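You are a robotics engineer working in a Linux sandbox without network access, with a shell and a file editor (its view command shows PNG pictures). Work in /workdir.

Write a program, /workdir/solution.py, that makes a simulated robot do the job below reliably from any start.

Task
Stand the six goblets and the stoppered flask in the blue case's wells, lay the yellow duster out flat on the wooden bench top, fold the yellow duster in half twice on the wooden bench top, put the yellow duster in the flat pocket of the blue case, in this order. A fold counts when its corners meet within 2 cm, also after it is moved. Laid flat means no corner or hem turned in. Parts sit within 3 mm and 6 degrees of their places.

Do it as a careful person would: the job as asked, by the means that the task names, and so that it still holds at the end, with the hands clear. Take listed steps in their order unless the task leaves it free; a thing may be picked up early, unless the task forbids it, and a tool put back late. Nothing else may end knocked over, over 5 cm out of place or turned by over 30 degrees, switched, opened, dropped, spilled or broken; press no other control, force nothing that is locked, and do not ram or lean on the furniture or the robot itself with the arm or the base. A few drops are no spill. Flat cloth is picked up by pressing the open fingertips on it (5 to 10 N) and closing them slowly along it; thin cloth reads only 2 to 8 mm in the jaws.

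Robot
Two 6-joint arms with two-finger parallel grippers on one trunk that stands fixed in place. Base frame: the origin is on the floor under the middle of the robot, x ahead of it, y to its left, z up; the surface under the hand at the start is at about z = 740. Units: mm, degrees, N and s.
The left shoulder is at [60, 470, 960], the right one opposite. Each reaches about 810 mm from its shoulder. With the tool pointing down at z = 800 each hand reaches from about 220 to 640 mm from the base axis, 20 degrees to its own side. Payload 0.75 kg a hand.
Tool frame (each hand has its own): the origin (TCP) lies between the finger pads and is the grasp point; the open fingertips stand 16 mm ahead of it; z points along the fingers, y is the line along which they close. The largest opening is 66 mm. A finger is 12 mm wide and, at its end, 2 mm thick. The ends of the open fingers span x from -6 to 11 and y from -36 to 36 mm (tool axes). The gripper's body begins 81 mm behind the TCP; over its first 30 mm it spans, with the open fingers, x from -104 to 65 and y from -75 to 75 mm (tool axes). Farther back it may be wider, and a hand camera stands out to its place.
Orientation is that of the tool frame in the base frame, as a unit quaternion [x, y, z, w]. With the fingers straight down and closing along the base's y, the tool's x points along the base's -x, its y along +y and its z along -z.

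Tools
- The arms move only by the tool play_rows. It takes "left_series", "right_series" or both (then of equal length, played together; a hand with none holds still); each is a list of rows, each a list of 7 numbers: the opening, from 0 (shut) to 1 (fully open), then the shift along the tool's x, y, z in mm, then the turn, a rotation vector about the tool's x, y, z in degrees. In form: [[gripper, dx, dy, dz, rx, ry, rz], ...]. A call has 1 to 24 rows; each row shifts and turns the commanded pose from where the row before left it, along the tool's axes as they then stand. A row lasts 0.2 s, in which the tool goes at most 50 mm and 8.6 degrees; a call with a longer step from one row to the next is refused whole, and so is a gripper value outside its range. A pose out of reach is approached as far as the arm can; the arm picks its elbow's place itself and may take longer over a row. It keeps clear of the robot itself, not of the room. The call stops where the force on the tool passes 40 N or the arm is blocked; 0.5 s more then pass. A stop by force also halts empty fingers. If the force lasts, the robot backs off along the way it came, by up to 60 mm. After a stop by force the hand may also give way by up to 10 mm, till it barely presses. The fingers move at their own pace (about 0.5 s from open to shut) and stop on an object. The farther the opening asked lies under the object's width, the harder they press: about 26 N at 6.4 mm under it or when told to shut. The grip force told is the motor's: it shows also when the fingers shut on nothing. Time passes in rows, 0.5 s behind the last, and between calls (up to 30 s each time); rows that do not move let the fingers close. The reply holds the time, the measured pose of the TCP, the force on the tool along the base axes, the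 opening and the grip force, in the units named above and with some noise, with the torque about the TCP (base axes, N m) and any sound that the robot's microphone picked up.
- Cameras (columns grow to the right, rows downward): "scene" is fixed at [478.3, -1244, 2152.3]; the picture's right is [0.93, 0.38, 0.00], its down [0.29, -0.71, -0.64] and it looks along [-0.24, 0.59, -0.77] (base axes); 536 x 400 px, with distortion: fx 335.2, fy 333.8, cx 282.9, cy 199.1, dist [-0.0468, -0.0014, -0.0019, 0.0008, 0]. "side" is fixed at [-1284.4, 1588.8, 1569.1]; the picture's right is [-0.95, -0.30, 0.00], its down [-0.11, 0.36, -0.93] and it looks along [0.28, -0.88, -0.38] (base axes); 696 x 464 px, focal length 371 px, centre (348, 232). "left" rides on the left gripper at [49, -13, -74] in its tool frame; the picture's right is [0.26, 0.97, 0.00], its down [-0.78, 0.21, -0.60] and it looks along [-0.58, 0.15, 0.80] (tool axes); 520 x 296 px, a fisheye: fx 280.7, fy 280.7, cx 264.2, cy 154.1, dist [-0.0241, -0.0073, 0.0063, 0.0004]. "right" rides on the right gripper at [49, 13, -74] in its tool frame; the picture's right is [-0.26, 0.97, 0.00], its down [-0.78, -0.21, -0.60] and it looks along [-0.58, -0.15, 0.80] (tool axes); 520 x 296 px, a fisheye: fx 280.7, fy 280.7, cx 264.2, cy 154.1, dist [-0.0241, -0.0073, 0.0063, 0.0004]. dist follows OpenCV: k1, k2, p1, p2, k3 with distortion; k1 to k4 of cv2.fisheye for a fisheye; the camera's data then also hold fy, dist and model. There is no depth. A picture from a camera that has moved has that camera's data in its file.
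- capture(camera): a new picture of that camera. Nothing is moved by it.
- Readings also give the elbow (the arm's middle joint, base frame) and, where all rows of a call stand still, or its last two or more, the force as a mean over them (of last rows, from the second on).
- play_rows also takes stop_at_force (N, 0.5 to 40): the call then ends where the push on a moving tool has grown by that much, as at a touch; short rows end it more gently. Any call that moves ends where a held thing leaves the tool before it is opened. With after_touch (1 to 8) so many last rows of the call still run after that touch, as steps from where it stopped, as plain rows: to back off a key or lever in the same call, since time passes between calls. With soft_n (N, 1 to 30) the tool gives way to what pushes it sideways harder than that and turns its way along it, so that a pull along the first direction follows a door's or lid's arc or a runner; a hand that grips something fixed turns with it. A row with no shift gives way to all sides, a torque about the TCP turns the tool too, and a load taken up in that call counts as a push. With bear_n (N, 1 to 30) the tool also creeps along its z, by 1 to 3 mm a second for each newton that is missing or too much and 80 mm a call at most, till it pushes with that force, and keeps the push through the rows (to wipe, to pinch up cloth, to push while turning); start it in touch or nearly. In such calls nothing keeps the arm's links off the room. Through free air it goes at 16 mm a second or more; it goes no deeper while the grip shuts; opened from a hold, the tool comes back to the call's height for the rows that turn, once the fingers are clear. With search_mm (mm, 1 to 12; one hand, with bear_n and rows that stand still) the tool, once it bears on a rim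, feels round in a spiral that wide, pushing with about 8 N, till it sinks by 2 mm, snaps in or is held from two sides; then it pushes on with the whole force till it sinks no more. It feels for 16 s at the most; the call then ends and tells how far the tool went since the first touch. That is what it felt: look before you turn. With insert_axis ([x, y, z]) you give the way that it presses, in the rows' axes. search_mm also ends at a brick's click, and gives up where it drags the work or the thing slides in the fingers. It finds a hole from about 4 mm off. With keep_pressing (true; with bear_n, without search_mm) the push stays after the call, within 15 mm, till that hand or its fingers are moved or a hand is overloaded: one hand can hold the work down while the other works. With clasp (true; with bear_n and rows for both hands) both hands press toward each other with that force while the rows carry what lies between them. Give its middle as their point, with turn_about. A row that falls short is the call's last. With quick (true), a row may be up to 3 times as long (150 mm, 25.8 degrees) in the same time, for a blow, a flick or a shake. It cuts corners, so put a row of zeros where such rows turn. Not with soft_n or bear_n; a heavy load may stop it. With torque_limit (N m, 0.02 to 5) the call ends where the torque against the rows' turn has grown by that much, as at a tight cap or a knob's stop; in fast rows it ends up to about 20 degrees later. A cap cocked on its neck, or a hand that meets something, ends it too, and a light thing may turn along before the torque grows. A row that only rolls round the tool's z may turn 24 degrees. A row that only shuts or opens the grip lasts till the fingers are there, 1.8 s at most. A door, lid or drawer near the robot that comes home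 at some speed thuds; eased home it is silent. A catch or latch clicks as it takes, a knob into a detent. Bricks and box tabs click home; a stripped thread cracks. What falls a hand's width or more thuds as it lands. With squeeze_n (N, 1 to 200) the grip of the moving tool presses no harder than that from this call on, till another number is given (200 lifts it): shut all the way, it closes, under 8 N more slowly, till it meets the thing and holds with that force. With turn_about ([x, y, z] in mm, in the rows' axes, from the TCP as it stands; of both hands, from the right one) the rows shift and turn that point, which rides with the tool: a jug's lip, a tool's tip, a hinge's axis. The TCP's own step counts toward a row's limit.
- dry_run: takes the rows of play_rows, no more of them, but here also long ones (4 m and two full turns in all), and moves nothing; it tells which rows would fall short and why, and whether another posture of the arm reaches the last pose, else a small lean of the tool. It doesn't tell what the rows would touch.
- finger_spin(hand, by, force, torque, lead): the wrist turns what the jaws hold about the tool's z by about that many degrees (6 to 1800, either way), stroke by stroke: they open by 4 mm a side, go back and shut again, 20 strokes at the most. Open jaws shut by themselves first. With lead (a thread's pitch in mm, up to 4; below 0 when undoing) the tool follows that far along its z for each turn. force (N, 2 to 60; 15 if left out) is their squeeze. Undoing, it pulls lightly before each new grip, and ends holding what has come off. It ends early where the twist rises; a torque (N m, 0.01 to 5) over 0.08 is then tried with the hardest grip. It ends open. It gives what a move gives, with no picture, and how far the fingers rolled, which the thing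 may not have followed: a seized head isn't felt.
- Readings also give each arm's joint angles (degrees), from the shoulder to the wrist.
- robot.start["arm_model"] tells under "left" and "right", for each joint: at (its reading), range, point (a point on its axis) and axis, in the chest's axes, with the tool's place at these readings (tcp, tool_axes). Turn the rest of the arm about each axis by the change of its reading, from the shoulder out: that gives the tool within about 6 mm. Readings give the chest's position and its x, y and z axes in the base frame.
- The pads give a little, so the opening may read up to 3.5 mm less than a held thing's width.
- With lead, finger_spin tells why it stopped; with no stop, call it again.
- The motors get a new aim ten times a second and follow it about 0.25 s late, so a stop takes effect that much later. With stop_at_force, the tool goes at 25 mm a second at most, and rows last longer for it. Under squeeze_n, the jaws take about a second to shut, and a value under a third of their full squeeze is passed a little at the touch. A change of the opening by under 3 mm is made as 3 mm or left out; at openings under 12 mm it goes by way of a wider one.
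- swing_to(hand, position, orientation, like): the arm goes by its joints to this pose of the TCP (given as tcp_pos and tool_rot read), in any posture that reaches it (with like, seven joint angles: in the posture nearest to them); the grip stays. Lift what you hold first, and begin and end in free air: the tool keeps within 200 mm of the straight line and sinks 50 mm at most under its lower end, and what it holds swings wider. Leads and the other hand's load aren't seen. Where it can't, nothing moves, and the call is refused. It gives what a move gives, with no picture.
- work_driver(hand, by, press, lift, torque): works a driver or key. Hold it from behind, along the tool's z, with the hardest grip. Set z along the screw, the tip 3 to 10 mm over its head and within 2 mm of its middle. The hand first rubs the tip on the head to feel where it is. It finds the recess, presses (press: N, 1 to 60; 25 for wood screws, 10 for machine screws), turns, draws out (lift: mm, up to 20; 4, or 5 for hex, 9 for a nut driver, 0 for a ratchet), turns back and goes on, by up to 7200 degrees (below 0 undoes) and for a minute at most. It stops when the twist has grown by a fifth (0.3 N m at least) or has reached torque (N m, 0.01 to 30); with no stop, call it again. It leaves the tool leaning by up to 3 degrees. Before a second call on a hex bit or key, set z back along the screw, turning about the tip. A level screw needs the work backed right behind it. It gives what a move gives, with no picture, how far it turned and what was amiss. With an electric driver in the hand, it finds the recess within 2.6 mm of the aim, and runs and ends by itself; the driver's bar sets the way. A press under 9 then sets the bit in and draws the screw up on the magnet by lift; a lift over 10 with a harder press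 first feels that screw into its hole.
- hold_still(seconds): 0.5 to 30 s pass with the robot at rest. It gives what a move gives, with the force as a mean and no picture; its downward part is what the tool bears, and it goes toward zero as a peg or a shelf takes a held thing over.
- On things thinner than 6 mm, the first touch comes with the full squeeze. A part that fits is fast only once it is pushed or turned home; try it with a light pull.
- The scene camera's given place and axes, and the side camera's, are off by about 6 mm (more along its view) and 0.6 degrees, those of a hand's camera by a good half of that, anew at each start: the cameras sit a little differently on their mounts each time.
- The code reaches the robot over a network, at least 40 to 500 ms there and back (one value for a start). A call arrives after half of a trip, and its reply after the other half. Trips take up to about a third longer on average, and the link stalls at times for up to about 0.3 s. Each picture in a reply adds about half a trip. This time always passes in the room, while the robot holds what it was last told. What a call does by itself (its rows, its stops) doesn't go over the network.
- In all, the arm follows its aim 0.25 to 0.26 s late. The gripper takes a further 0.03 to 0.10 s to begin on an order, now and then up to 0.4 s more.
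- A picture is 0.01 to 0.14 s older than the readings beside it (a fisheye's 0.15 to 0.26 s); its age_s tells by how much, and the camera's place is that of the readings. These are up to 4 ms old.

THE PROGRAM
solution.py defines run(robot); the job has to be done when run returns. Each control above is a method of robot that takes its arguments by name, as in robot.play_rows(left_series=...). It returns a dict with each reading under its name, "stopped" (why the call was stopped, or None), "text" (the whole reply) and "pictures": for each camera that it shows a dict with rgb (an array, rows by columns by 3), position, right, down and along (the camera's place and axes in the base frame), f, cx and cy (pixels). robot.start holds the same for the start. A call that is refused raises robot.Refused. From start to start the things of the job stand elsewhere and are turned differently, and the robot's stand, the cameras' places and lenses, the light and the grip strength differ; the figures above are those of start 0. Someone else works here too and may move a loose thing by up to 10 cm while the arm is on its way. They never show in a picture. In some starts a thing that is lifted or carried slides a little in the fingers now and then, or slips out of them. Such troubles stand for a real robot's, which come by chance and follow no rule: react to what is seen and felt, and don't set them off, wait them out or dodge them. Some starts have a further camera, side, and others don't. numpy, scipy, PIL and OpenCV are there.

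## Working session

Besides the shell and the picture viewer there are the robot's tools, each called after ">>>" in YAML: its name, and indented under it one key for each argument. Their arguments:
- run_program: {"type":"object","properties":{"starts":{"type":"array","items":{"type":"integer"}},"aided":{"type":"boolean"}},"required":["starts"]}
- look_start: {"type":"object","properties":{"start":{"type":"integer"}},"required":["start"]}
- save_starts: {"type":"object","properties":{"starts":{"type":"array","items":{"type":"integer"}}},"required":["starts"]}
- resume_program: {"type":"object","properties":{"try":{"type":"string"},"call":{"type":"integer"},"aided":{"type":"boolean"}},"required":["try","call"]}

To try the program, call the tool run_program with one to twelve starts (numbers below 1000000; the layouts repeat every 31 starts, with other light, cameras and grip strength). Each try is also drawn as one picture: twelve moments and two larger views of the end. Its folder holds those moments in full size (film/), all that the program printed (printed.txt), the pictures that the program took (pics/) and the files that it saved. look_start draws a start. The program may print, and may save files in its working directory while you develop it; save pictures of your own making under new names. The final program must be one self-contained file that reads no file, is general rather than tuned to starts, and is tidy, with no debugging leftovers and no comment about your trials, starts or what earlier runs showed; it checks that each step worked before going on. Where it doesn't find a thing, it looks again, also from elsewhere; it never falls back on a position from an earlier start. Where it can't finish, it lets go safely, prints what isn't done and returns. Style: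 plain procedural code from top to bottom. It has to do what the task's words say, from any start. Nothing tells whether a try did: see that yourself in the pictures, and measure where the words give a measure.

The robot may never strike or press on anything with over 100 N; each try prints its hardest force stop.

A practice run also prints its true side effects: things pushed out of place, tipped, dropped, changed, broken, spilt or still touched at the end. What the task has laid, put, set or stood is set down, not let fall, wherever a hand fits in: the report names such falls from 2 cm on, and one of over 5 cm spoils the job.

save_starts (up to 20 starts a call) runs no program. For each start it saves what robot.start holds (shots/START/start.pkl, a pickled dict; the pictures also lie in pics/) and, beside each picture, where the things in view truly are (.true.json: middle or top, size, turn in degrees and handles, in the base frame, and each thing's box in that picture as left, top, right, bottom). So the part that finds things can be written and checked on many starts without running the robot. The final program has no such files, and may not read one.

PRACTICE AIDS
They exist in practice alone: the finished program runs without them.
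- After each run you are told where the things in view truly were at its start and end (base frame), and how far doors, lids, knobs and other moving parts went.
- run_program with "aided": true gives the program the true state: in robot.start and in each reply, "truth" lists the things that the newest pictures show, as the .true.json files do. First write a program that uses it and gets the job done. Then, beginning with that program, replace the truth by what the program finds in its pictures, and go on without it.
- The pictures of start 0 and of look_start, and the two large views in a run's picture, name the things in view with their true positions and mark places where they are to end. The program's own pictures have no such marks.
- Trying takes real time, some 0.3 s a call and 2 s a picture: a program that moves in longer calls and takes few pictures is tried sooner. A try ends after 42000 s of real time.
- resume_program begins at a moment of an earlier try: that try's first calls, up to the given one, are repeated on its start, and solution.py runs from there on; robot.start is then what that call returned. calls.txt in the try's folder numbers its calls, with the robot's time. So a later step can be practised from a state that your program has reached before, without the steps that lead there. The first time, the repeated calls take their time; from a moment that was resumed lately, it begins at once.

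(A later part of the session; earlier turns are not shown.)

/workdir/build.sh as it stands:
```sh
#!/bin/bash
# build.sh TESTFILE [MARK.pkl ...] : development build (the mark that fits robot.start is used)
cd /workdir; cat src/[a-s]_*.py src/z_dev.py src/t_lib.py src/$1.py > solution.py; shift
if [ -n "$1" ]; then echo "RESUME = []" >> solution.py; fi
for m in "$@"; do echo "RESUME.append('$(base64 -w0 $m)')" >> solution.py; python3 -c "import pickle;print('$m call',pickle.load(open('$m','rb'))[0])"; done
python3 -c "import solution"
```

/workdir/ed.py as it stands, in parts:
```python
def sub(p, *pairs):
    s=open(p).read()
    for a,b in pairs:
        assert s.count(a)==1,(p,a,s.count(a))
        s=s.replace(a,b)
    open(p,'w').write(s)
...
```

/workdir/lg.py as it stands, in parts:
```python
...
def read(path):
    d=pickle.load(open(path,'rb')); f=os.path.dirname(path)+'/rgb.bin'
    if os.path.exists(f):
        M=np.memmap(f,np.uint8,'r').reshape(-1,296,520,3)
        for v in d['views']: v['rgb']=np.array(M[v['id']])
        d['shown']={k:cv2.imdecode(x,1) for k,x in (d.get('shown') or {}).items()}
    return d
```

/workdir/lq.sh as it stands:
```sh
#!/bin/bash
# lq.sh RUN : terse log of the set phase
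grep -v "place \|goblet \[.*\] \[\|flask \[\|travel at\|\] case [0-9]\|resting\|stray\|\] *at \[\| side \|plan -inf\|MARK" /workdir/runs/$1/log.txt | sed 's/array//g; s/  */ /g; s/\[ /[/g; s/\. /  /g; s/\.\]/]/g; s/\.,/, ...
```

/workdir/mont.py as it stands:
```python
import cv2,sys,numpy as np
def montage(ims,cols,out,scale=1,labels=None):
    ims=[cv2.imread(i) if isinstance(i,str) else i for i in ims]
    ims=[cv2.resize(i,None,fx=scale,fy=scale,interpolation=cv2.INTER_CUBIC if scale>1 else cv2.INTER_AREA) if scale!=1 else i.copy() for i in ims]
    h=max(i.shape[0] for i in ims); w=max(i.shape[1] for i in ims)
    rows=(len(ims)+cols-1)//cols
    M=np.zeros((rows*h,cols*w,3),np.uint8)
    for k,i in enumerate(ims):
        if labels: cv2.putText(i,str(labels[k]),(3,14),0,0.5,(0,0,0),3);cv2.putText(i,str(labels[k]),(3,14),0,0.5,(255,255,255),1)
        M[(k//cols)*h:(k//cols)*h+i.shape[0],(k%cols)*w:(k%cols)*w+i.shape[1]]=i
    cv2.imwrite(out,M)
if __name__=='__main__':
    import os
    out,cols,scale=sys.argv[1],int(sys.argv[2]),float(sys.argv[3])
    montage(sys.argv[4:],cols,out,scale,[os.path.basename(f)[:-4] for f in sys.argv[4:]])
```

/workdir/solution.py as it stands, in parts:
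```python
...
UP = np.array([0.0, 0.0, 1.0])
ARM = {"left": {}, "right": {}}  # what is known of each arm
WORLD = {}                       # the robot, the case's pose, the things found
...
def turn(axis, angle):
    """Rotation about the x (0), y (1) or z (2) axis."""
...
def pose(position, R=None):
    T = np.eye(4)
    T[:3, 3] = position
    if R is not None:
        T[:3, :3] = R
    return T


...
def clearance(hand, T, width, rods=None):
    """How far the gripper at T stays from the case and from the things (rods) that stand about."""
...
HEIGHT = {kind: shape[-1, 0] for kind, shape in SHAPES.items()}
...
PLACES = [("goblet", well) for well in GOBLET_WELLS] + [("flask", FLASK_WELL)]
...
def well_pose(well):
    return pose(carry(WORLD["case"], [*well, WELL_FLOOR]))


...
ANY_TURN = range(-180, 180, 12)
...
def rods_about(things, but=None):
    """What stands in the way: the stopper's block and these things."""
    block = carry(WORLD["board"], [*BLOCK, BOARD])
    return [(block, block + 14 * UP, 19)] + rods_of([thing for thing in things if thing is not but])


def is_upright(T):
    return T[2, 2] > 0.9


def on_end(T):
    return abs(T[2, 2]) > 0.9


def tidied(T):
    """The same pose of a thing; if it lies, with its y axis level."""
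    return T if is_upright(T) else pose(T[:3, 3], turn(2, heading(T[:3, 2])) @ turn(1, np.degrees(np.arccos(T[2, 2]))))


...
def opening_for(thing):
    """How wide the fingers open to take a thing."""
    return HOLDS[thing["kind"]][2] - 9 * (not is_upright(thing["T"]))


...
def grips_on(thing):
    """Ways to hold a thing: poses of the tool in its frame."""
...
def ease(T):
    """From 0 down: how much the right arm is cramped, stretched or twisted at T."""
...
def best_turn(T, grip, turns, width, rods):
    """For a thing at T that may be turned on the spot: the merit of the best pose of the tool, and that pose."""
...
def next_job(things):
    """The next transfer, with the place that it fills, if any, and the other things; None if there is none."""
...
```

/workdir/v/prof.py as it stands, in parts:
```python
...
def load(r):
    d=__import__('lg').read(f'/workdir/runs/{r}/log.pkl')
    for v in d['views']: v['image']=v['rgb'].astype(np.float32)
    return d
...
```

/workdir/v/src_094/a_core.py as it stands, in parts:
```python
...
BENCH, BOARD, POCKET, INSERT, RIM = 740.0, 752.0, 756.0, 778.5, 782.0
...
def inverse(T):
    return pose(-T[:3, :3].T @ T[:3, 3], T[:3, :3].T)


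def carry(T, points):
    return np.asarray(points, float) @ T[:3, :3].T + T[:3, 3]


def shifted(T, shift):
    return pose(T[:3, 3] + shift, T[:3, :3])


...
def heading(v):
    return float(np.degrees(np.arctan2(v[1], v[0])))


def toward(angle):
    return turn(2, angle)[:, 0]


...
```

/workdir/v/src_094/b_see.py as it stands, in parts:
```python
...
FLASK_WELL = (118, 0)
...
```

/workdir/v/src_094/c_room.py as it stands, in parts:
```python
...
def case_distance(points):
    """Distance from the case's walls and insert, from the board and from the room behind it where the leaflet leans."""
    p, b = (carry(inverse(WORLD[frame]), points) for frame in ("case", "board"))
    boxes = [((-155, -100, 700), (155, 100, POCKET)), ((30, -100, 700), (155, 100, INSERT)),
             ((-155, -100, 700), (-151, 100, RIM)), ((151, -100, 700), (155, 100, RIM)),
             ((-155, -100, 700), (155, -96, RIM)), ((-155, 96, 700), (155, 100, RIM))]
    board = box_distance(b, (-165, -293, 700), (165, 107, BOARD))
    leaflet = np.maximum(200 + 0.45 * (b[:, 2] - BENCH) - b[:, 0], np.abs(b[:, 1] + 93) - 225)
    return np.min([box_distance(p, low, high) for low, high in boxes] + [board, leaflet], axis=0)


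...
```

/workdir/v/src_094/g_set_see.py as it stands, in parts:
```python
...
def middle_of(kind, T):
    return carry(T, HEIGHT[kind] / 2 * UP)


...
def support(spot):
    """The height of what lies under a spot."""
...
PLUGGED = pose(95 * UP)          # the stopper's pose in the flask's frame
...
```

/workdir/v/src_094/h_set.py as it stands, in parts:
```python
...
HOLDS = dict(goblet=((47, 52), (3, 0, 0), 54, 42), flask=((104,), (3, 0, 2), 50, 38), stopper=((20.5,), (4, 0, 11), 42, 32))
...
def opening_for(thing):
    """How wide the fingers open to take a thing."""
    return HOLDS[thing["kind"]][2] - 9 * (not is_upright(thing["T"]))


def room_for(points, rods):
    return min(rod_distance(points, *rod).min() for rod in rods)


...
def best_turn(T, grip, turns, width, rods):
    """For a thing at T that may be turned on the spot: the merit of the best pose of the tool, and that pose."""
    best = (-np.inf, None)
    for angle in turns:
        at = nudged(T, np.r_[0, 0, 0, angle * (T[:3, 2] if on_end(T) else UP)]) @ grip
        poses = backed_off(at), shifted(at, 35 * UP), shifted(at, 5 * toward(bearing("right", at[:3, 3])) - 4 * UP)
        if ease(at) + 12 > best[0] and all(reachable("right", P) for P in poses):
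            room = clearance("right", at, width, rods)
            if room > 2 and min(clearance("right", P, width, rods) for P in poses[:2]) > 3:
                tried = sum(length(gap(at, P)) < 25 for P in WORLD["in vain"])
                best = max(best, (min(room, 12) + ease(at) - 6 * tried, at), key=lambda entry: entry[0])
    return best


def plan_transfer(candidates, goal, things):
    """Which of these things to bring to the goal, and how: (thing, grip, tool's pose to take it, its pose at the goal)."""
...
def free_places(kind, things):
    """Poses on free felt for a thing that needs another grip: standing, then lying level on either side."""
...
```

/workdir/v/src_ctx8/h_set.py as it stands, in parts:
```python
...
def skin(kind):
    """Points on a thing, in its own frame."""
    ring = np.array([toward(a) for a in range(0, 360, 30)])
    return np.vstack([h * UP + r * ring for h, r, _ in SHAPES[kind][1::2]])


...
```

```bash
cd /workdir && ls runs/094_start78 runs/094_start76 runs/094_start69 | tr '\n' ' '; grep -n "def dev_mark" -A22 src/z_dev.py; grep -n "def dev_resume" -A22 src/z_dev.py; cat src/t_drop.py; cat v/prof.py | head -30
```

```text
runs/094_start69: calls.txt film film.png log.pkl log.txt mark_set0.pkl mark_set1.pkl mark_set10.pkl mark_set11.pkl mark_set12.pkl mark_set13.pkl mark_set14.pkl mark_set15.pkl mark_set2.pkl mark_set3.pkl mark_set4.pkl mark_set5.pkl mark_set6.pkl mark_set7.pkl mark_set8.pkl mark_set9.pkl pics printed.txt rgb.bin solution.py  runs/094_start76: calls.txt film film.png log.pkl log.txt mark_set0.pkl mark_set1.pkl mark_set10.pkl mark_set11.pkl mark_set12.pkl mark_set13.pkl mark_set14.pkl mark_set15.pkl mark_set2.pkl mark_set3.pkl mark_set4.pkl mark_set5.pkl mark_set6.pkl mark_set7.pkl mark_set8.pkl mark_set9.pkl pics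 printed.txt rgb.bin solution.py  runs/094_start78: calls.txt film film.png log.pkl log.txt mark_set0.pkl mark_set1.pkl mark_set10.pkl mark_set11.pkl mark_set12.pkl mark_set13.pkl mark_set14.pkl mark_set2.pkl mark_set3.pkl mark_set4.pkl mark_set5.pkl mark_set6.pkl mark_set7.pkl mark_set8.pkl mark_set9.pkl pics printed.txt rgb.bin solution.py 87:def dev_mark(name):
88-    take_readings(WORLD["robot"].play_rows(left_series=still_rows("left", 1)))
89-    dev_print("MARK", name, "call", DEV["n"])
90-    pickle.dump((DEV["n"], ARM, {k: v for k, v in WORLD.items() if k not in ("robot", "views")}), open("mark_%s.pkl" % name, "wb"))
91-
92-
93-def dev_resume(robot):
94-    if not RESUME:
95-        return False
96-    import base64
97-    marks = [pickle.loads(base64.b64decode(m)) for m in RESUME]
98-    def off(m):
99-        if "left_tcp_pos" not in robot.start: return 0
100-        return sum(length(chain(h, m[1][h]["q"])[0][:3, 3] - robot.start[h + "_tcp_pos"]) for h in ARM)
101-    DEV["n"], arm, world = min(marks, key=off)
102-    for h in ARM: ARM[h].update(arm[h])
103-    WORLD.update(world); WORLD["robot"] = robot; WORLD.setdefault("board", WORLD["case"]); WORLD.setdefault("misses", []); WORLD.setdefault("seated", []); WORLD.setdefault("in vain", [])
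104-    if "left_tcp_pos" in robot.start:
105-        take_readings(robot.start)
106-        for h in ARM:
107-            if np.abs(ARM[h]["q"] - arm[h]["q"]).max() > 0.5: ARM[h].update(anchored=False, command=chain(h, ARM[h]["q"])[0], grip=0.0 if ARM[h]["width"] < 10 else FULL); anchor(h)
108-    if "lens" not in ARM["left"]: v = snap("left"); ARM["left"]["lens"] = {k: v[k] for k in ("f", "fy", "cx", "cy", "dist")}; DEV["views"].clear()
109-    return True
93:def dev_resume(robot):
94-    if not RESUME:
95-        return False
96-    import base64
97-    marks = [pickle.loads(base64.b64decode(m)) for m in RESUME]
98-    def off(m):
99-        if "left_tcp_pos" not in robot.start: return 0
100-        return sum(length(chain(h, m[1][h]["q"])[0][:3, 3] - robot.start[h + "_tcp_pos"]) for h in ARM)
101-    DEV["n"], arm, world = min(marks, key=off)
102-    for h in ARM: ARM[h].update(arm[h])
103-    WORLD.update(world); WORLD["robot"] = robot; WORLD.setdefault("board", WORLD["case"]); WORLD.setdefault("misses", []); WORLD.setdefault("seated", []); WORLD.setdefault("in vain", [])
104-    if "left_tcp_pos" in robot.start:
105-        take_readings(robot.start)
106-        for h in ARM:
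107-            if np.abs(ARM[h]["q"] - arm[h]["q"]).max() > 0.5: ARM[h].update(anchored=False, command=chain(h, ARM[h]["q"])[0], grip=0.0 if ARM[h]["width"] < 10 else FULL); anchor(h)
108-    if "lens" not in ARM["left"]: v = snap("left"); ARM["left"]["lens"] = {k: v[k] for k in ("f", "fy", "cx", "cy", "dist")}; DEV["views"].clear()
109-    return True
110-
111-
112-def dev_scene():
113-    WORLD["robot"].capture(camera="scene")
114-
115-
def main(robot):
    """Let some goblets fall over on purpose, in and beside the case, then do the set."""
    DEV["until"] = 1300
    wake_up(robot)
    park("left"); calibrate("right")
    rng = np.random.default_rng(int(abs(robot.start["left_tcp_pos"][0]) * 1000) % 100000)
    global put_down
    real, plan = put_down, {int(rng.integers(0, 3)), int(rng.integers(3, 6))}
    count = [0]

    def faulty(load, goal, place, others):
        count[0] += 1
        if count[0] - 1 not in plan or not place or load["kind"] != "goblet":
            return real(load, goal, place, others)
        rods = rods_about(others)
        for _ in range(200):
            spot = carry(WORLD["case"], [rng.uniform(-60, 130), rng.uniform(-135, 70), 0]); spot[2] = max(supports(spot)) + 22
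            if support(spot) == BOARD: spot[2] += 8
            G = pose(spot, turn(2, rng.uniform(0, 360)) @ turn(1, 42) @ turn(2, rng.uniform(0, 360)))
            T = G @ load["grip"]
            if ease(T) > -4 and reachable("right", backed_off(T)) and clearance("right", T, 50, rods) > 8 and room_for(carry(G, skin("goblet")), rods) > 12 and case_distance(carry(G, skin("goblet"))).min() > 4:
                break
        travel(T, rods, carry(inverse(load["grip"]), skin("goblet")))
        load.clear(); set_grip("right", 50); play({"right": still_rows("right", 5)})
        dev_scene(); dev_print("DROPPED at", carry(inverse(WORLD["case"]), spot).round(), [(np.round(carry(dev_map(), x["centre"])).tolist(), x["tilt"]) for x in dev_truth("small goblet") if x.get("tilt", 0) > 9])

    put_down = faulty
    stand_set()
import sys; sys.path.insert(0,'/workdir')
from solution import *
from mont import montage
def load(r):
    d=__import__('lg').read(f'/workdir/runs/{r}/log.pkl')
    for v in d['views']: v['image']=v['rgb'].astype(np.float32)
    return d
def axis_of(t):
    return turn(2,t['yaw'])@turn(0,t['tilt'])@UP
def unwarp(v,c,a,H,R,s=7):
    e=unit(np.cross(a,c-v['T'][:3,3]))
    h,r=np.meshgrid(np.arange(H/2+6,-H/2-6,-1/s),np.arange(-R,R,1/s),indexing='ij')
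    im=sample(v['image'],project(v,c+h[...,None]*a+r[...,None]*e)).astype(np.uint8)[:,:,::-1].copy()
    for k in range(0,int(H)+6,5):
        y=int((H+6-k)*s); cv2.line(im,(0,y),(12 if k%10 else 20,y),(255,255,255),1)
        if k%10==0: cv2.putText(im,str(k),(22,y+4),0,0.4,(255,255,255),1)
        for r in range(-25,26,5): cv2.circle(im,(int((R+r)*s),y),1,(255,255,0),-1)
    return im
if __name__=="__main__":
    d=load('031_start4'); ims=[]
    g=[t for t in d['extra'] if t['tilt'] and 'gob' in t['name']][0]; s=[t for t in d['extra'] if 'stop' in t['name']][0]
    for i in (11,12): ims.append(unwarp(d['views'][i],g['centre'],axis_of(g),60,24,9))
    for i in (13,14): ims.append(unwarp(d['views'][i],s['centre'],axis_of(s),39,15,12.7))
    H=max(i.shape[0] for i in ims)
    cv2.imwrite('/workdir/v/a.png',np.hstack([np.pad(i,((0,H-i.shape[0]),(0,4),(0,0))) for i in ims]))
```

```bash
cd /workdir && ./lq.sh 094_start76 | sed -n '/stopper/,$p' | grep -n "stopper\|held\|slid\|down\|press\|PLUG\|trouble\|left the" | head -40; echo; ./lq.sh 094_start78 | grep -n "plan\|left the\|slid\|trouble" | head -30
```

```text
1:[188 359s] plan 10.2 ['stopper', (([613, -384, 759]), -228, 38), (([555, -68, 894]), 36, 40)]
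2:[198 376s] plan 4.9 ['stopper', (([618, -389, 759]), -45, 37), (([547, -63, 886]), -192, 60)]
3:[201 382s] take stopper [1.3 -1 -0.9 3.6 3.6 0.2] 0.8
5:[206 395s] held [-1.2 -1.2 -0.3 -1.4 0.1 0 ] 0.75
6:[208 397s] slid? 0.44 [9 0 -6 -1 -8 -0] 0.81
7:[208 397s] held [8.8 0.4 -6 -0.8 -7.5 -0.3] 0.81
8:[209 402s] down [2 1.9 2.9] [0.7 2 6 ] 20.5
9:[210 403s] press [2 1.2 2.6 -0.1 -0.8 0.1] F [3.6 5.2 9.7] 20.5
10:[211 405s] press [1.2 0.4 2.5 -0.1 -0.7 0.1] F [9 10.3 11.7] 20.5
11:[212 406s] press [-0.2 -0.5 2.5 0.1 -0.1 0.1] F [6.8 7.7 15.5] 20.5
12:[213 408s] press [-0.6 -0.9 2.4 0.1 0.2 0 ] F [-0.8 -2.1 18.1] 20.6
13:[214 409s] press [-2.4 -0.3 -4 -0.4 0.8 0.2] F [1.1 0.9 20.2] 21.4
14:[235 443s] PLUG [-6.8 -0.4 3.1] 0.07 [0.07, 0.1] 25 [([647.0, -220.0, 751.0], 90)]
15:[265 494s] PLUG [0.1 6.2 3.5] 0.1 [0.1, 0.06] 26 [([647.0, -220.0, 751.0], 90)]
16:[304 590s] PLUG [-1.5 6 4.1] 0.08 [0.08, 0.1] 26 [([647.0, -220.0, 751.0], 90)]
17:[343 688s] PLUG [-6.8 0.5 3.7] 0.06 [0.06, 0.07] 25 [([647.0, -220.0, 751.0], 90)]
18:[382 794s] PLUG [-0.2 6.6 2.8] 0.07 [0.07, 0.09] 23 [([647.0, -220.0, 751.0], 90)]
19:[412 867s] PLUG [0.1 7 3.1] 0.07 [0.07, 0.09] 24 [([647.0, -220.0, 751.0], 90)]
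20:[451 964s] PLUG [-6 -1.2 3.6] 0.07 [0.07, 0.11] 25 [([647.0, -220.0, 751.0], 90)]
21:[461 991s] STOPPED not all of the goblets, the flask and its stopper could be found and reached

12:[36 58s] plan 18.4 ['goblet', (([526, -273, 806]), -48, 40), (([571, 7, 822]), 48, 40)]
18:[58 98s] plan 19.9 ['goblet', (([519, -343, 805]), -24, 25), (([513, 7, 821]), 48, 25)]
24:[80 139s] plan 22.0 ['goblet', (([399, -227, 805]), 36, 15), (([512, -41, 821]), 60, 15)]
30:[101 178s] plan 22.6 ['goblet', (([453, -321, 804]), 24, 10), (([571, -138, 821]), 36, 10)]
36:[122 216s] plan 22.1 ['goblet', (([328, -254, 804]), 36, 5), (([510, -89, 820]), 72, 5)]
42:[144 257s] plan 18.4 ['goblet', (([384, -329, 805]), -24, 20), (([511, -137, 821]), 60, 20)]
44:[156 282s] plan 19.4 ['goblet', (([441, -298, 805]), 24, 15), (([511, -137, 821]), 60, 15)]
47:[163 296s] stopped: stopped in row 9 (right hand): the held thing left the tool; the commanded pose is now the measured one
48:[184 341s] plan 2.3 ['flask', (([597, -266, 859]), 24, 25), (([569, -67, 875]), 36, 25)]
50:[191 356s] stopped: stopped in row 9 (right hand): the held thing left the tool; the commanded pose is now the measured one
```

```bash
cd /workdir && python3 - <<'E'
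import json,glob
for s in range(31):
    f=glob.glob(f'shots/{s}/pics/*scene*.true.json')[0]
    d=json.load(open(f)); th=d if isinstance(d,list) else d.get('things',d)
    if s==0: print([t['name'] for t in th]); print([t for t in th if 'leaf' in t['name'] or 'card' in t['name']])
    c=[t for t in th if 'case' in t['name']][0]
    for t in th:
        if 'leaf' in t['name']: print(s,t.get('centre'),t.get('yaw'),t.get('tilt'),c['centre'][1]-93,end=' | ')
E
```

```text
['small goblet', 'small goblet', 'small goblet', 'small goblet', 'small goblet', 'small goblet', 'engraved flask', 'flask stopper', 'yellow duster', 'wooden bench top', 'flat pocket of the blue case', 'goblet set board', 'blue presentation case', 'goblet set leaflet']
[{'name': 'goblet set leaflet', 'centre': [797.0, -202.0, 873.0], 'size': [420.0, 193.0, 265.0], 'yaw': -97.0, 'tilt': 0, 'foot_top_z': [740.0, 1005.0], 'box': [392, 200, 459, 295]}]Traceback (most recent call last):
  File "<stdin>", line 8, in <module>
KeyError: 'centre'
```

```bash
cd /workdir && ls runs/094_start78/film | tail -3; python3 mont.py v/a.png 3 0.75 $(for s in 69 76 78; do ls runs/094_start$s/film/* | tail -1; done)
```

```text
09_983s.png
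10_1172s.png
11_1258s.png
```

```bash
cd /workdir && python3 - <<'E'
import json,glob
for s in range(31):
    f=glob.glob(f'shots/{s}/pics/*scene*.true.json')[0]
    d=json.load(open(f)); th=d if isinstance(d,list) else d.get('things',d)
    c=[t for t in th if 'presentation' in t['name']][0]
    for t in th:
        if 'leaf' in t['name']: print(s,int(t['centre'][0]),int(t['centre'][1]-c['centre'][1]+93),int(t.get('yaw')),end=' | ')
E
```

```text
0 797 8 -97 | 15 780 9 -96 | 28 788 -2 -92 | 29 768 18 -90 | 
```

View /workdir/v/a.png

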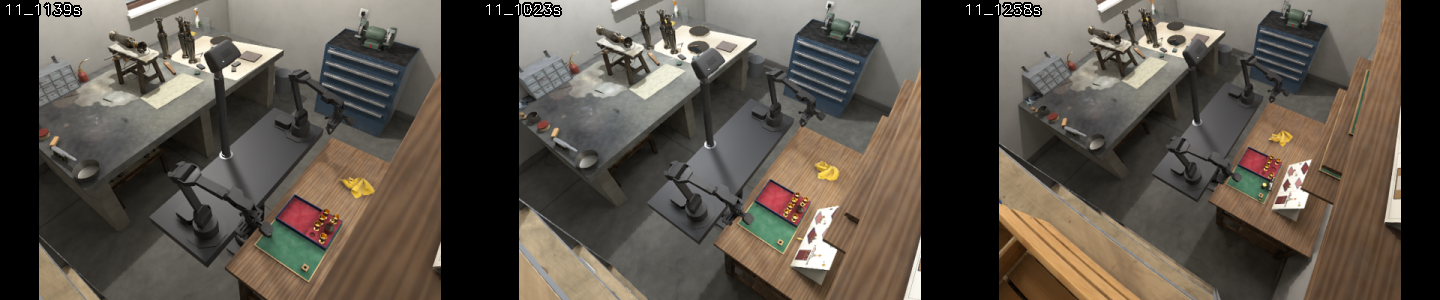

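```bash
cd /workdir && python3 - <<'E'
import json,glob,numpy as np
for s in range(40):
    L=None;c=None
    for f in glob.glob(f'shots/{s}/pics/*.true.json'):
        d=json.load(open(f)); th=d if isinstance(d,list) else d.get('things',d)
        for t in th:
            if 'presentation' in t['name']: c=t
            if 'leaf' in t['name']: L=t
    if L: a=np.radians(L['yaw']+90); print(s,int(L['centre'][0]),int(L['centre'][1]-c['centre'][1]+93),int(L['yaw']),'front',int(L['centre'][0]-96.5*np.cos(a)-210*abs(np.sin(a))),end=' | ')
E
grep -n "def reachable" -B2 -A12 src/a_core.py; grep -n "^GOBLET_WELLS\|^FLASK_WELL\|^WELLS\|^BENCH\|^BOARD\|^USUAL\|^LINKS\|^TIP\|^RIM" -A1 src/*.py
```

```text
0 797 8 -97 front 675 | 15 780 9 -96 front 662 | 28 788 -2 -92 front 684 | 29 768 18 -90 front 671 | 32 799 5 -87 front 691 | 39 778 0 -91 front 677 | 188-
189-
190:def reachable(hand, T):
191-    """Whether the arm reaches T with its wrist bent the usual way."""
192-    q = true_joints(hand, T, USUAL)
193-    return q is not None and q[4] > 12 and abs(q[3]) < 125
194-
195-
196-def first_reachable(hand, poses):
197-    return next((T for T in poses if reachable(hand, T)), None)
198-
199-
200-def raised(hand, T, height):
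201-    """T lifted by `height`, and leaning away from the shoulder as far as the reach needs."""
202-    axis = toward(bearing(hand, T[:3, 3]) - 90)
src/a_core.py:10:BENCH, BOARD, POCKET, INSERT, RIM = 740.0, 752.0, 756.0, 778.5, 782.0
src/a_core.py:11:BENCH_EDGE = 232.0               # x of the bench's near edge
src/a_core.py-12-SIDE = {"left": 1, "right": -1}
--
src/a_core.py:15:TIP = 16.0                       # fingertips ahead of the TCP
src/a_core.py-16-UP = np.array([0.0, 0.0, 1.0])
--
src/a_core.py:103:LINKS = np.array([[0, 0, 0], [60, 0, 299.85], [0, 0, 300], [0, 0, 0], [0, 0, 0], [0, 0, 199.8]])
src/a_core.py-104-JOINT_AXES = (2, 1, 1, 2, 1, 2)
--
src/a_core.py:107:USUAL = np.array([0, 0, 0, 0, 90, 0])                # a wrist that points the fingers down
src/a_core.py-108-STIFFNESS = np.array([50, 270, 250, 80, 45, 12])     # of the joints, N m per radian
--
src/b_see.py:89:GOBLET_WELLS = [(118, 72), (60, 72), (60, 24), (118, -72), (60, -24), (60, -72)]
src/b_see.py:90:FLASK_WELL = (118, 0)
src/b_see.py:91:WELLS = np.array([(*well, 15.2) for well in GOBLET_WELLS] + [(*FLASK_WELL, 23.3)])
src/b_see.py-92-SHADES = dict(rim=(85, 100, 160), wall=(25, 25, 50), red=(195, 65, 85), shade=(110, 35, 50),
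```

```bash
cd /workdir && cat > v/pl.py <<'E'
# offline planner coverage for fallen things
from prof import *
import pickle, time
def state(r,m):
    n,arm,world=pickle.load(open(f'/workdir/runs/{r}/mark_{m}.pkl','rb'))
    for h in ARM: ARM[h].update(arm[h])
    WORLD.clear(); WORLD.update(world); WORLD['in vain']=[]; WORLD['misses']=[]
import solution as S
S.dev_print=lambda *a: None
def homes(n):
    return [dict(kind=k,T=well_pose(w),share=1.0,place=w,home=True) for k,w in PLACES[:n]]
def lying(kind,mid,tilt,head):
    return dict(kind=kind,T=pose(mid,turn(2,head)@turn(1,tilt))@pose(-HEIGHT[kind]/2*UP),share=1.0,examined=True)
def show(job):
    if not job: return None
    thing,grip,at,goal,place,_=job
    return (place, 'at tilt',round(np.degrees(np.arccos(-at[2,2]))),'goal tilt',round(np.degrees(np.arccos(-(goal@grip)[2,2]))),'up' if is_upright(goal) else 'lying')
if __name__=="__main__":
    for r,th,n in (('094_start69',lying('goblet',(313,-265,782),180,0),5),('094_start78',lying('goblet',(549,-238,782),180,0),5),
                   ('094_start78',lying('flask',(598,-192,786),77,95),6),('094_start76',lying('stopper',(645,-214,751),90,26),7)):
        state(r,'set9'); t=time.time(); print(r,th['kind'],show(next_job(homes(n)+[th])),round(time.time()-t,1))
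        th['T']=tidied(th['T']); rods=rods_about(homes(n))
        for g in grips_on(th):
            m,at=best_turn(th['T'],g,ANY_TURN if on_end(th['T']) else [0],opening_for(th),rods)
            P=th['T']@g
            print('   grip',g[:3,3].round(),round(np.degrees(np.arccos(-g[2,2]))),'merit',round(m,1),'ease',round(ease(P),1),'room',round(clearance('right',P,opening_for(th),rods),1))
E
cd v && python3 pl.py
```

```text
094_start69 goblet (None, 'at tilt', 50, 'goal tilt', 40, 'lying') 1.0
   grip [ 3.  0. 41.] 130 merit -0.2 ease -inf room 2.7
   grip [-7.  0. 45.] 130 merit -inf ease -0.6 room -10.6
   grip [-3.  0. 41.] 130 merit -0.2 ease -3.0 room 2.7
   grip [ 7. -0. 45.] 130 merit -inf ease -3.6 room -25.7
   grip [ 3.  0. 46.] 130 merit -inf ease -inf room -2.3
   grip [-7.  0. 50.] 130 merit -inf ease -0.6 room -15.6
   grip [-3.  0. 46.] 130 merit -inf ease -3.0 room -2.3
   grip [ 7. -0. 50.] 130 merit -inf ease -3.6 room -25.6
094_start78 goblet (None, 'at tilt', 50, 'goal tilt', 40, 'lying') 0.9
   grip [ 3.  0. 41.] 130 merit -0.1 ease -4.4 room 2.7
   grip [-7.  0. 45.] 130 merit -inf ease -inf room -68.1
   grip [-3.  0. 41.] 130 merit -0.1 ease -inf room -13.8
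   grip [ 7. -0. 45.] 130 merit -inf ease -2.6 room -10.6
   grip [ 3.  0. 46.] 130 merit -inf ease -4.3 room -2.3
   grip [-7.  0. 50.] 130 merit -inf ease -inf room -70.3
   grip [-3.  0. 46.] 130 merit -inf ease -inf room -16.0
   grip [ 7. -0. 50.] 130 merit -inf ease -2.6 room -15.6
094_start78 flask None 30.7
   grip [ 0.  0. 91.] 25 merit -inf ease -inf room -14.9
   grip [-0.  0. 91.] 30 merit -inf ease -inf room -13.7
   grip [-1.  0. 91.] 35 merit -inf ease -inf room -13.1
   grip [-2.  0. 91.] 40 merit -inf ease -inf room -12.1
   grip [-2.  0. 90.] 45 merit -inf ease -inf room -12.9
   grip [-3.  0. 90.] 50 merit -inf ease -inf room -13.0
   grip [-3.  0. 90.] 55 merit -inf ease -inf room -13.2
   grip [-4.  0. 90.] 60 merit -inf ease -inf room -12.9
   grip [-4.  0. 89.] 65 merit -inf ease -inf room -12.1
   grip [-5.  0. 89.] 70 merit -inf ease -inf room -10.8
   grip [-5.  0. 88.] 75 merit -inf ease -inf room -9.2
   grip [-5.  0. 88.] 80 merit -inf ease -inf room -7.3
   grip [-6.  0. 88.] 85 merit -inf ease -inf room -5.2
   grip [-6.  0. 87.] 90 merit -inf ease -inf room -2.9
   grip [-6.  0. 86.] 95 merit -inf ease -6.9 room -0.6
   grip [-6.  0. 86.] 100 merit -inf ease -4.5 room -0.3
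   grip [-7.  0. 85.] 105 merit -inf ease -2.7 room -0.3
   grip [-7.  0. 85.] 110 merit -inf ease -2.0 room 0.0
   grip [-7.  0. 84.] 115 merit -inf ease -2.2 room 0.6
   grip [-7.  0. 84.] 120 merit -inf ease -2.4 room 0.1
   grip [-7.  0. 83.] 125 merit -inf ease -2.6 room -0.3
   grip [-7.  0. 82.] 130 merit -inf ease -2.7 room -0.7
   grip [-3.  0. 78.] 130 merit -inf ease -2.2 room -1.8
   grip [-3.  0. 78.] 125 merit -inf ease -2.2 room -1.6
   grip [-4.  0. 78.] 120 merit -inf ease -2.2 room -1.3
   grip [-4.  0. 79.] 115 merit -inf ease -2.1 room -1.0
   grip [-5.  0. 79.] 110 merit -inf ease -2.1 room -0.5
   grip [-5.  0. 80.] 105 merit -inf ease -2.4 room -0.0
   grip [-5.  0. 80.] 100 merit -inf ease -4.2 room 0.5
   grip [-6.  0. 80.] 95 merit -inf ease -6.5 room 0.4
   grip [-6.  0. 81.] 90 merit -inf ease -inf room 0.4
   grip [-6.  0. 82.] 85 merit -inf ease -inf room -0.9
   grip [-6.  0. 82.] 80 merit -inf ease -inf room -3.0
   grip [-7.  0. 83.] 75 merit -inf ease -inf room -5.1
   grip [-7.  0. 83.] 70 merit -inf ease -inf room -6.9
   grip [-7.  0. 84.] 65 merit -inf ease -inf room -8.6
   grip [-7.  0. 84.] 60 merit -inf ease -inf room -10.1
   grip [-7.  0. 85.] 55 merit -inf ease -inf room -11.4
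   grip [-7.  0. 86.] 50 merit -inf ease -inf room -12.3
   grip [-6.  0. 86.] 45 merit -inf ease -inf room -12.9
   grip [-6.  0. 87.] 40 merit -inf ease -inf room -13.2
   grip [-6.  0. 87.] 35 merit -inf ease -inf room -13.5
   grip [-6.  0. 88.] 30 merit -inf ease -inf room -13.0
   grip [-5.  0. 88.] 25 merit -inf ease -inf room -12.9
094_start76 stopper None 23.1
   grip [-4.  0. 31.] 40 merit -inf ease -inf room -174.1
   grip [-5.  0. 31.] 45 merit -inf ease -inf room -165.3
   grip [-6.  0. 31.] 50 merit -inf ease -inf room -155.3
   grip [-7.  0. 30.] 55 merit -inf ease -inf room -144.2
   grip [-8.  0. 29.] 60 merit -inf ease -inf room -132.0
   grip [-8.  0. 29.] 65 merit -inf ease -inf room -120.1
   grip [-9.  0. 28.] 70 merit -inf ease -inf room -110.4
   grip [-10.   0.  27.] 75 merit -inf ease -inf room -99.8
   grip [-10.   0.  26.] 80 merit -inf ease -inf room -88.6
   grip [-11.   0.  25.] 85 merit -inf ease -inf room -76.8
   grip [-11.   0.  24.] 90 merit -inf ease -inf room -64.4
   grip [-11.   0.  24.] 95 merit -inf ease -inf room -51.6
   grip [-12.   0.  23.] 100 merit -inf ease -inf room -38.5
   grip [-12.   0.  22.] 105 merit -inf ease -3.0 room -25.1
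   grip [-12.   0.  20.] 110 merit -inf ease -0.1 room -11.8
   grip [-12.   0.  19.] 115 merit -inf ease -0.1 room -11.9
   grip [-12.   0.  18.] 120 merit -inf ease -0.1 room -11.8
   grip [-11.   0.  17.] 125 merit -inf ease -2.3 room -11.8
   grip [-11.   0.  16.] 130 merit -inf ease -4.6 room -11.6
   grip [-6.  0. 10.] 130 merit -inf ease -inf room -11.6
   grip [-7.  0. 11.] 125 merit -inf ease -inf room -11.8
   grip [-8.  0. 12.] 120 merit -inf ease -inf room -11.8
   grip [-8.  0. 12.] 115 merit -inf ease -inf room -11.9
   grip [-9.  0. 13.] 110 merit -inf ease -inf room -11.8
   grip [-10.   0.  14.] 105 merit -inf ease -inf room -11.8
   grip [-10.   0.  15.] 100 merit -inf ease -inf room -11.6
   grip [-11.   0.  16.] 95 merit -inf ease -inf room -16.9
   grip [-11.   0.  17.] 90 merit -inf ease -inf room -25.9
   grip [-11.   0.  17.] 85 merit -inf ease -inf room -34.9
   grip [-12.   0.  18.] 80 merit -inf ease -inf room -43.6
   grip [-12.   0.  19.] 75 merit -inf ease -inf room -52.1
   grip [-12.   0.  21.] 70 merit -inf ease -inf room -60.2
   grip [-12.   0.  22.] 65 merit -inf ease -inf room -68.0
   grip [-12.   0.  23.] 60 merit -inf ease -inf room -76.8
   grip [-11.   0.  24.] 55 merit -inf ease -inf room -85.8
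   grip [-11.   0.  25.] 50 merit -inf ease -inf room -94.2
   grip [-11.   0.  25.] 45 merit -inf ease -inf room -102.0
   grip [-10.   0.  26.] 40 merit -inf ease -inf room -116.8
```

```bash
cd /workdir && cat > /tmp/e1.py <<'E'
from ed import *
sub('src/c_room.py',("200 + 0.45 * (b[:, 2] - BENCH) - b[:, 0]","215 + 0.36 * (b[:, 2] - BENCH) - b[:, 0]"))
sub('src/h_set.py',
("""    return HOLDS[thing["kind"]][2] - 9 * (not is_upright(thing["T"]))""",
 """    return HOLDS[thing["kind"]][2] - 9 * (not is_upright(thing["T"])) - min(WORLD["daring"], 4)"""),
("""            room = clearance("right", at, width, rods)
            if room > 2 and min(clearance("right", P, width, rods) for P in poses[:2]) > 3:""",
 """            room, least = clearance("right", at, width, rods), 2 - WORLD["daring"]
            if room > least and min(clearance("right", P, width, rods) for P in poses[:2]) > least + 1:"""))
E
PYTHONPATH=. python3 /tmp/e1.py; grep -n '"in vain"' src/*.py | grep -v z_dev | head; ./build.sh t_full; cat > v/pl2.py <<'E'
from pl import *
import sys
rng=np.random.default_rng(int(sys.argv[2]))
kind=sys.argv[1]
n=dict(goblet=4,flask=6,stopper=7)[kind]
def sample_pose(rods):
    for _ in range(5000):
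        spot=carry(WORLD['case'],[rng.uniform(-60,200),rng.uniform(-260,40),0]); head=rng.uniform(0,360)
        tilt=dict(goblet=88,flask=rng.choice([86,97]),stopper=rng.choice([66,90,117]))[kind]
        T=pose([spot[0],spot[1],800],turn(2,head)@turn(1,tilt))@pose(-HEIGHT[kind]/2*UP)
        P=carry(T,skin(kind)); sup=np.array([support(p) for p in P]); dz=(P[:,2]-sup).min()
        T=shifted(T,-dz*UP); P=carry(T,skin(kind))
        if P[:,2].min()-support(spot)>2 or room_for(P,rods)<0: continue
        if rng.random()<0.5:   # roll till it meets something
            side=rng.choice([-1,1])*toward(head+90)
            for k in range(60):
                Q=P+2*side
                if case_distance(Q+0.5*UP).min()<0 or room_for(Q,rods)<0: break
                P=Q; T=shifted(T,2*side)
            sup=np.array([support(p) for p in P]); T=shifted(T,-(P[:,2]-sup).min()*UP)
        return T
def first_job(things):
    goal=(well_pose(PLACES[n][1]) if n<7 else pose(carry(well_pose(FLASK_WELL),PLUGGED[:3,3])))
    th=dict(things[-1],T=tidied(things[-1]['T'])); scene=things[:-1]+[th]
    rods=rods_about(things[:-1])
    if all(best_turn(th['T'],g,[0],opening_for(th),rods)[1] is None for g in grips_on(th)): return 'nogrip'
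    for k,T in enumerate([goal]+free_places(kind,things)):
        if plan_transfer([th],T,scene): return 'direct' if k==0 else 'stand' if k<4 else 'lie'
    return 'noplace'
for i in range(int(sys.argv[3])):
    state(['094_start69','094_start78','094_start81'][i%3],'set5')
    H=homes(n); T=sample_pose(rods_about(H)); out=[]
    for WORLD['daring'] in (0,3,6):
        out.append(first_job(H+[dict(kind=kind,T=T,share=1.0,examined=True)]))
        if not out[-1].startswith('no'): break
    print(kind,round(WORLD['case'][1,3]-93),carry(inverse(WORLD['case']),middle_of(kind,T)).round(),round(heading(T[:3,2])),out,flush=True)
E
cd v; (timeout 200 python3 pl2.py flask 1 40 > /tmp/f.txt &  timeout 200 python3 pl2.py stopper 1 40 > /tmp/s.txt; wait); for f in f s; do grep -o "\['.*" /tmp/$f.txt | sort | uniq -c; grep "no[a-z]*'\]" /tmp/$f.txt; done
```

```text
src/a_core.py:269:    WORLD.update({"robot": robot, "misses": [], "seated": [], "in vain": []})
src/h_set.py:91:                tried = sum(length(gap(at, P)) < 25 for P in WORLD["in vain"])
src/h_set.py:470:    WORLD["in vain"].append(at)
src/h_set.py:489:            WORLD["in vain"].append(goal @ planned)
     27 ['direct']
      1 ['lie']
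      4 ['nogrip', 'direct']
      3 ['nogrip', 'nogrip', 'direct']
      2 ['nogrip', 'nogrip', 'nogrip']
      1 ['nogrip', 'stand']
      2 ['stand']
flask -160 [  13. -114.  776.] -7 ['nogrip', 'nogrip', 'nogrip']
flask -163 [120. -10. 802.] 129 ['nogrip', 'nogrip', 'nogrip']
     18 ['direct']
      4 ['lie']
      2 ['nogrip', 'direct']
      1 ['nogrip', 'lie']
      3 ['nogrip', 'nogrip', 'direct']
      1 ['nogrip', 'nogrip', 'lie']
     11 ['nogrip', 'nogrip', 'nogrip']
stopper -160 [ 17. -31. 767.] -114 ['nogrip', 'nogrip', 'nogrip']
stopper -163 [ 168. -118.  764.] 99 ['nogrip', 'nogrip', 'nogrip']
stopper -163 [ 17. -47. 767.] 59 ['nogrip', 'nogrip', 'nogrip']
stopper -160 [146. -32. 790.] -145 ['nogrip', 'nogrip', 'nogrip']
stopper -212 [  78. -117.  763.] 176 ['nogrip', 'nogrip', 'nogrip']
stopper -163 [  98. -111.  763.] -13 ['nogrip', 'nogrip', 'nogrip']
stopper -160 [ 19. -59. 767.] 68 ['nogrip', 'nogrip', 'nogrip']
stopper -163 [ 116. -113.  763.] 142 ['nogrip', 'nogrip', 'nogrip']
stopper -160 [ 200. -181.  751.] -54 ['nogrip', 'nogrip', 'nogrip']
stopper -160 [ 214. -149.  753.] -78 ['nogrip', 'nogrip', 'nogrip']
stopper -212 [ 216. -231.  753.] 48 ['nogrip', 'nogrip', 'nogrip']
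```

```bash
cd /workdir && python3 - <<'E'
import glob,re,collections
N=0;C=collections.Counter()
for r in sorted(glob.glob('runs/0[6-9]*')):
    try: L=open(r+'/log.txt').read().splitlines()
    except: continue
    if not any('MARK set0' in l for l in L) or any('DROPPED' in l for l in L): continue
    N+=1; kind=None; ev=[]
    for l in L:
        m=re.search(r"plan \S+ \['(\w+)",l)
        if m: kind=m.group(1)
        if 'left the tool' in l: ev.append('OUT-'+kind)
        m=re.search(r"slid\? (\S+) .* (\S+)$",l)
        if m and float(m.group(2))>max(float(m.group(1))+.18,.5): ev.append('slid-'+kind[0])
        if 'SET DONE' in l: ev.append('done'); break
    for e in ev: C[e]+=1
    if ev!=['done']: print(r[5:],' '.join(ev))
print(N,C)
E
```

```text
079_start19 OUT-goblet done
082_start11 
082_start15 
082_start3 
082_start6 OUT-goblet done
090_start23 
091_start9 
094_start69 OUT-goblet
094_start76 slid-s
094_start78 OUT-goblet OUT-flask
094_start84 slid-g done
38 Counter({'done': 30, 'OUT-goblet': 4, 'slid-s': 1, 'OUT-flask': 1, 'slid-g': 1})
```

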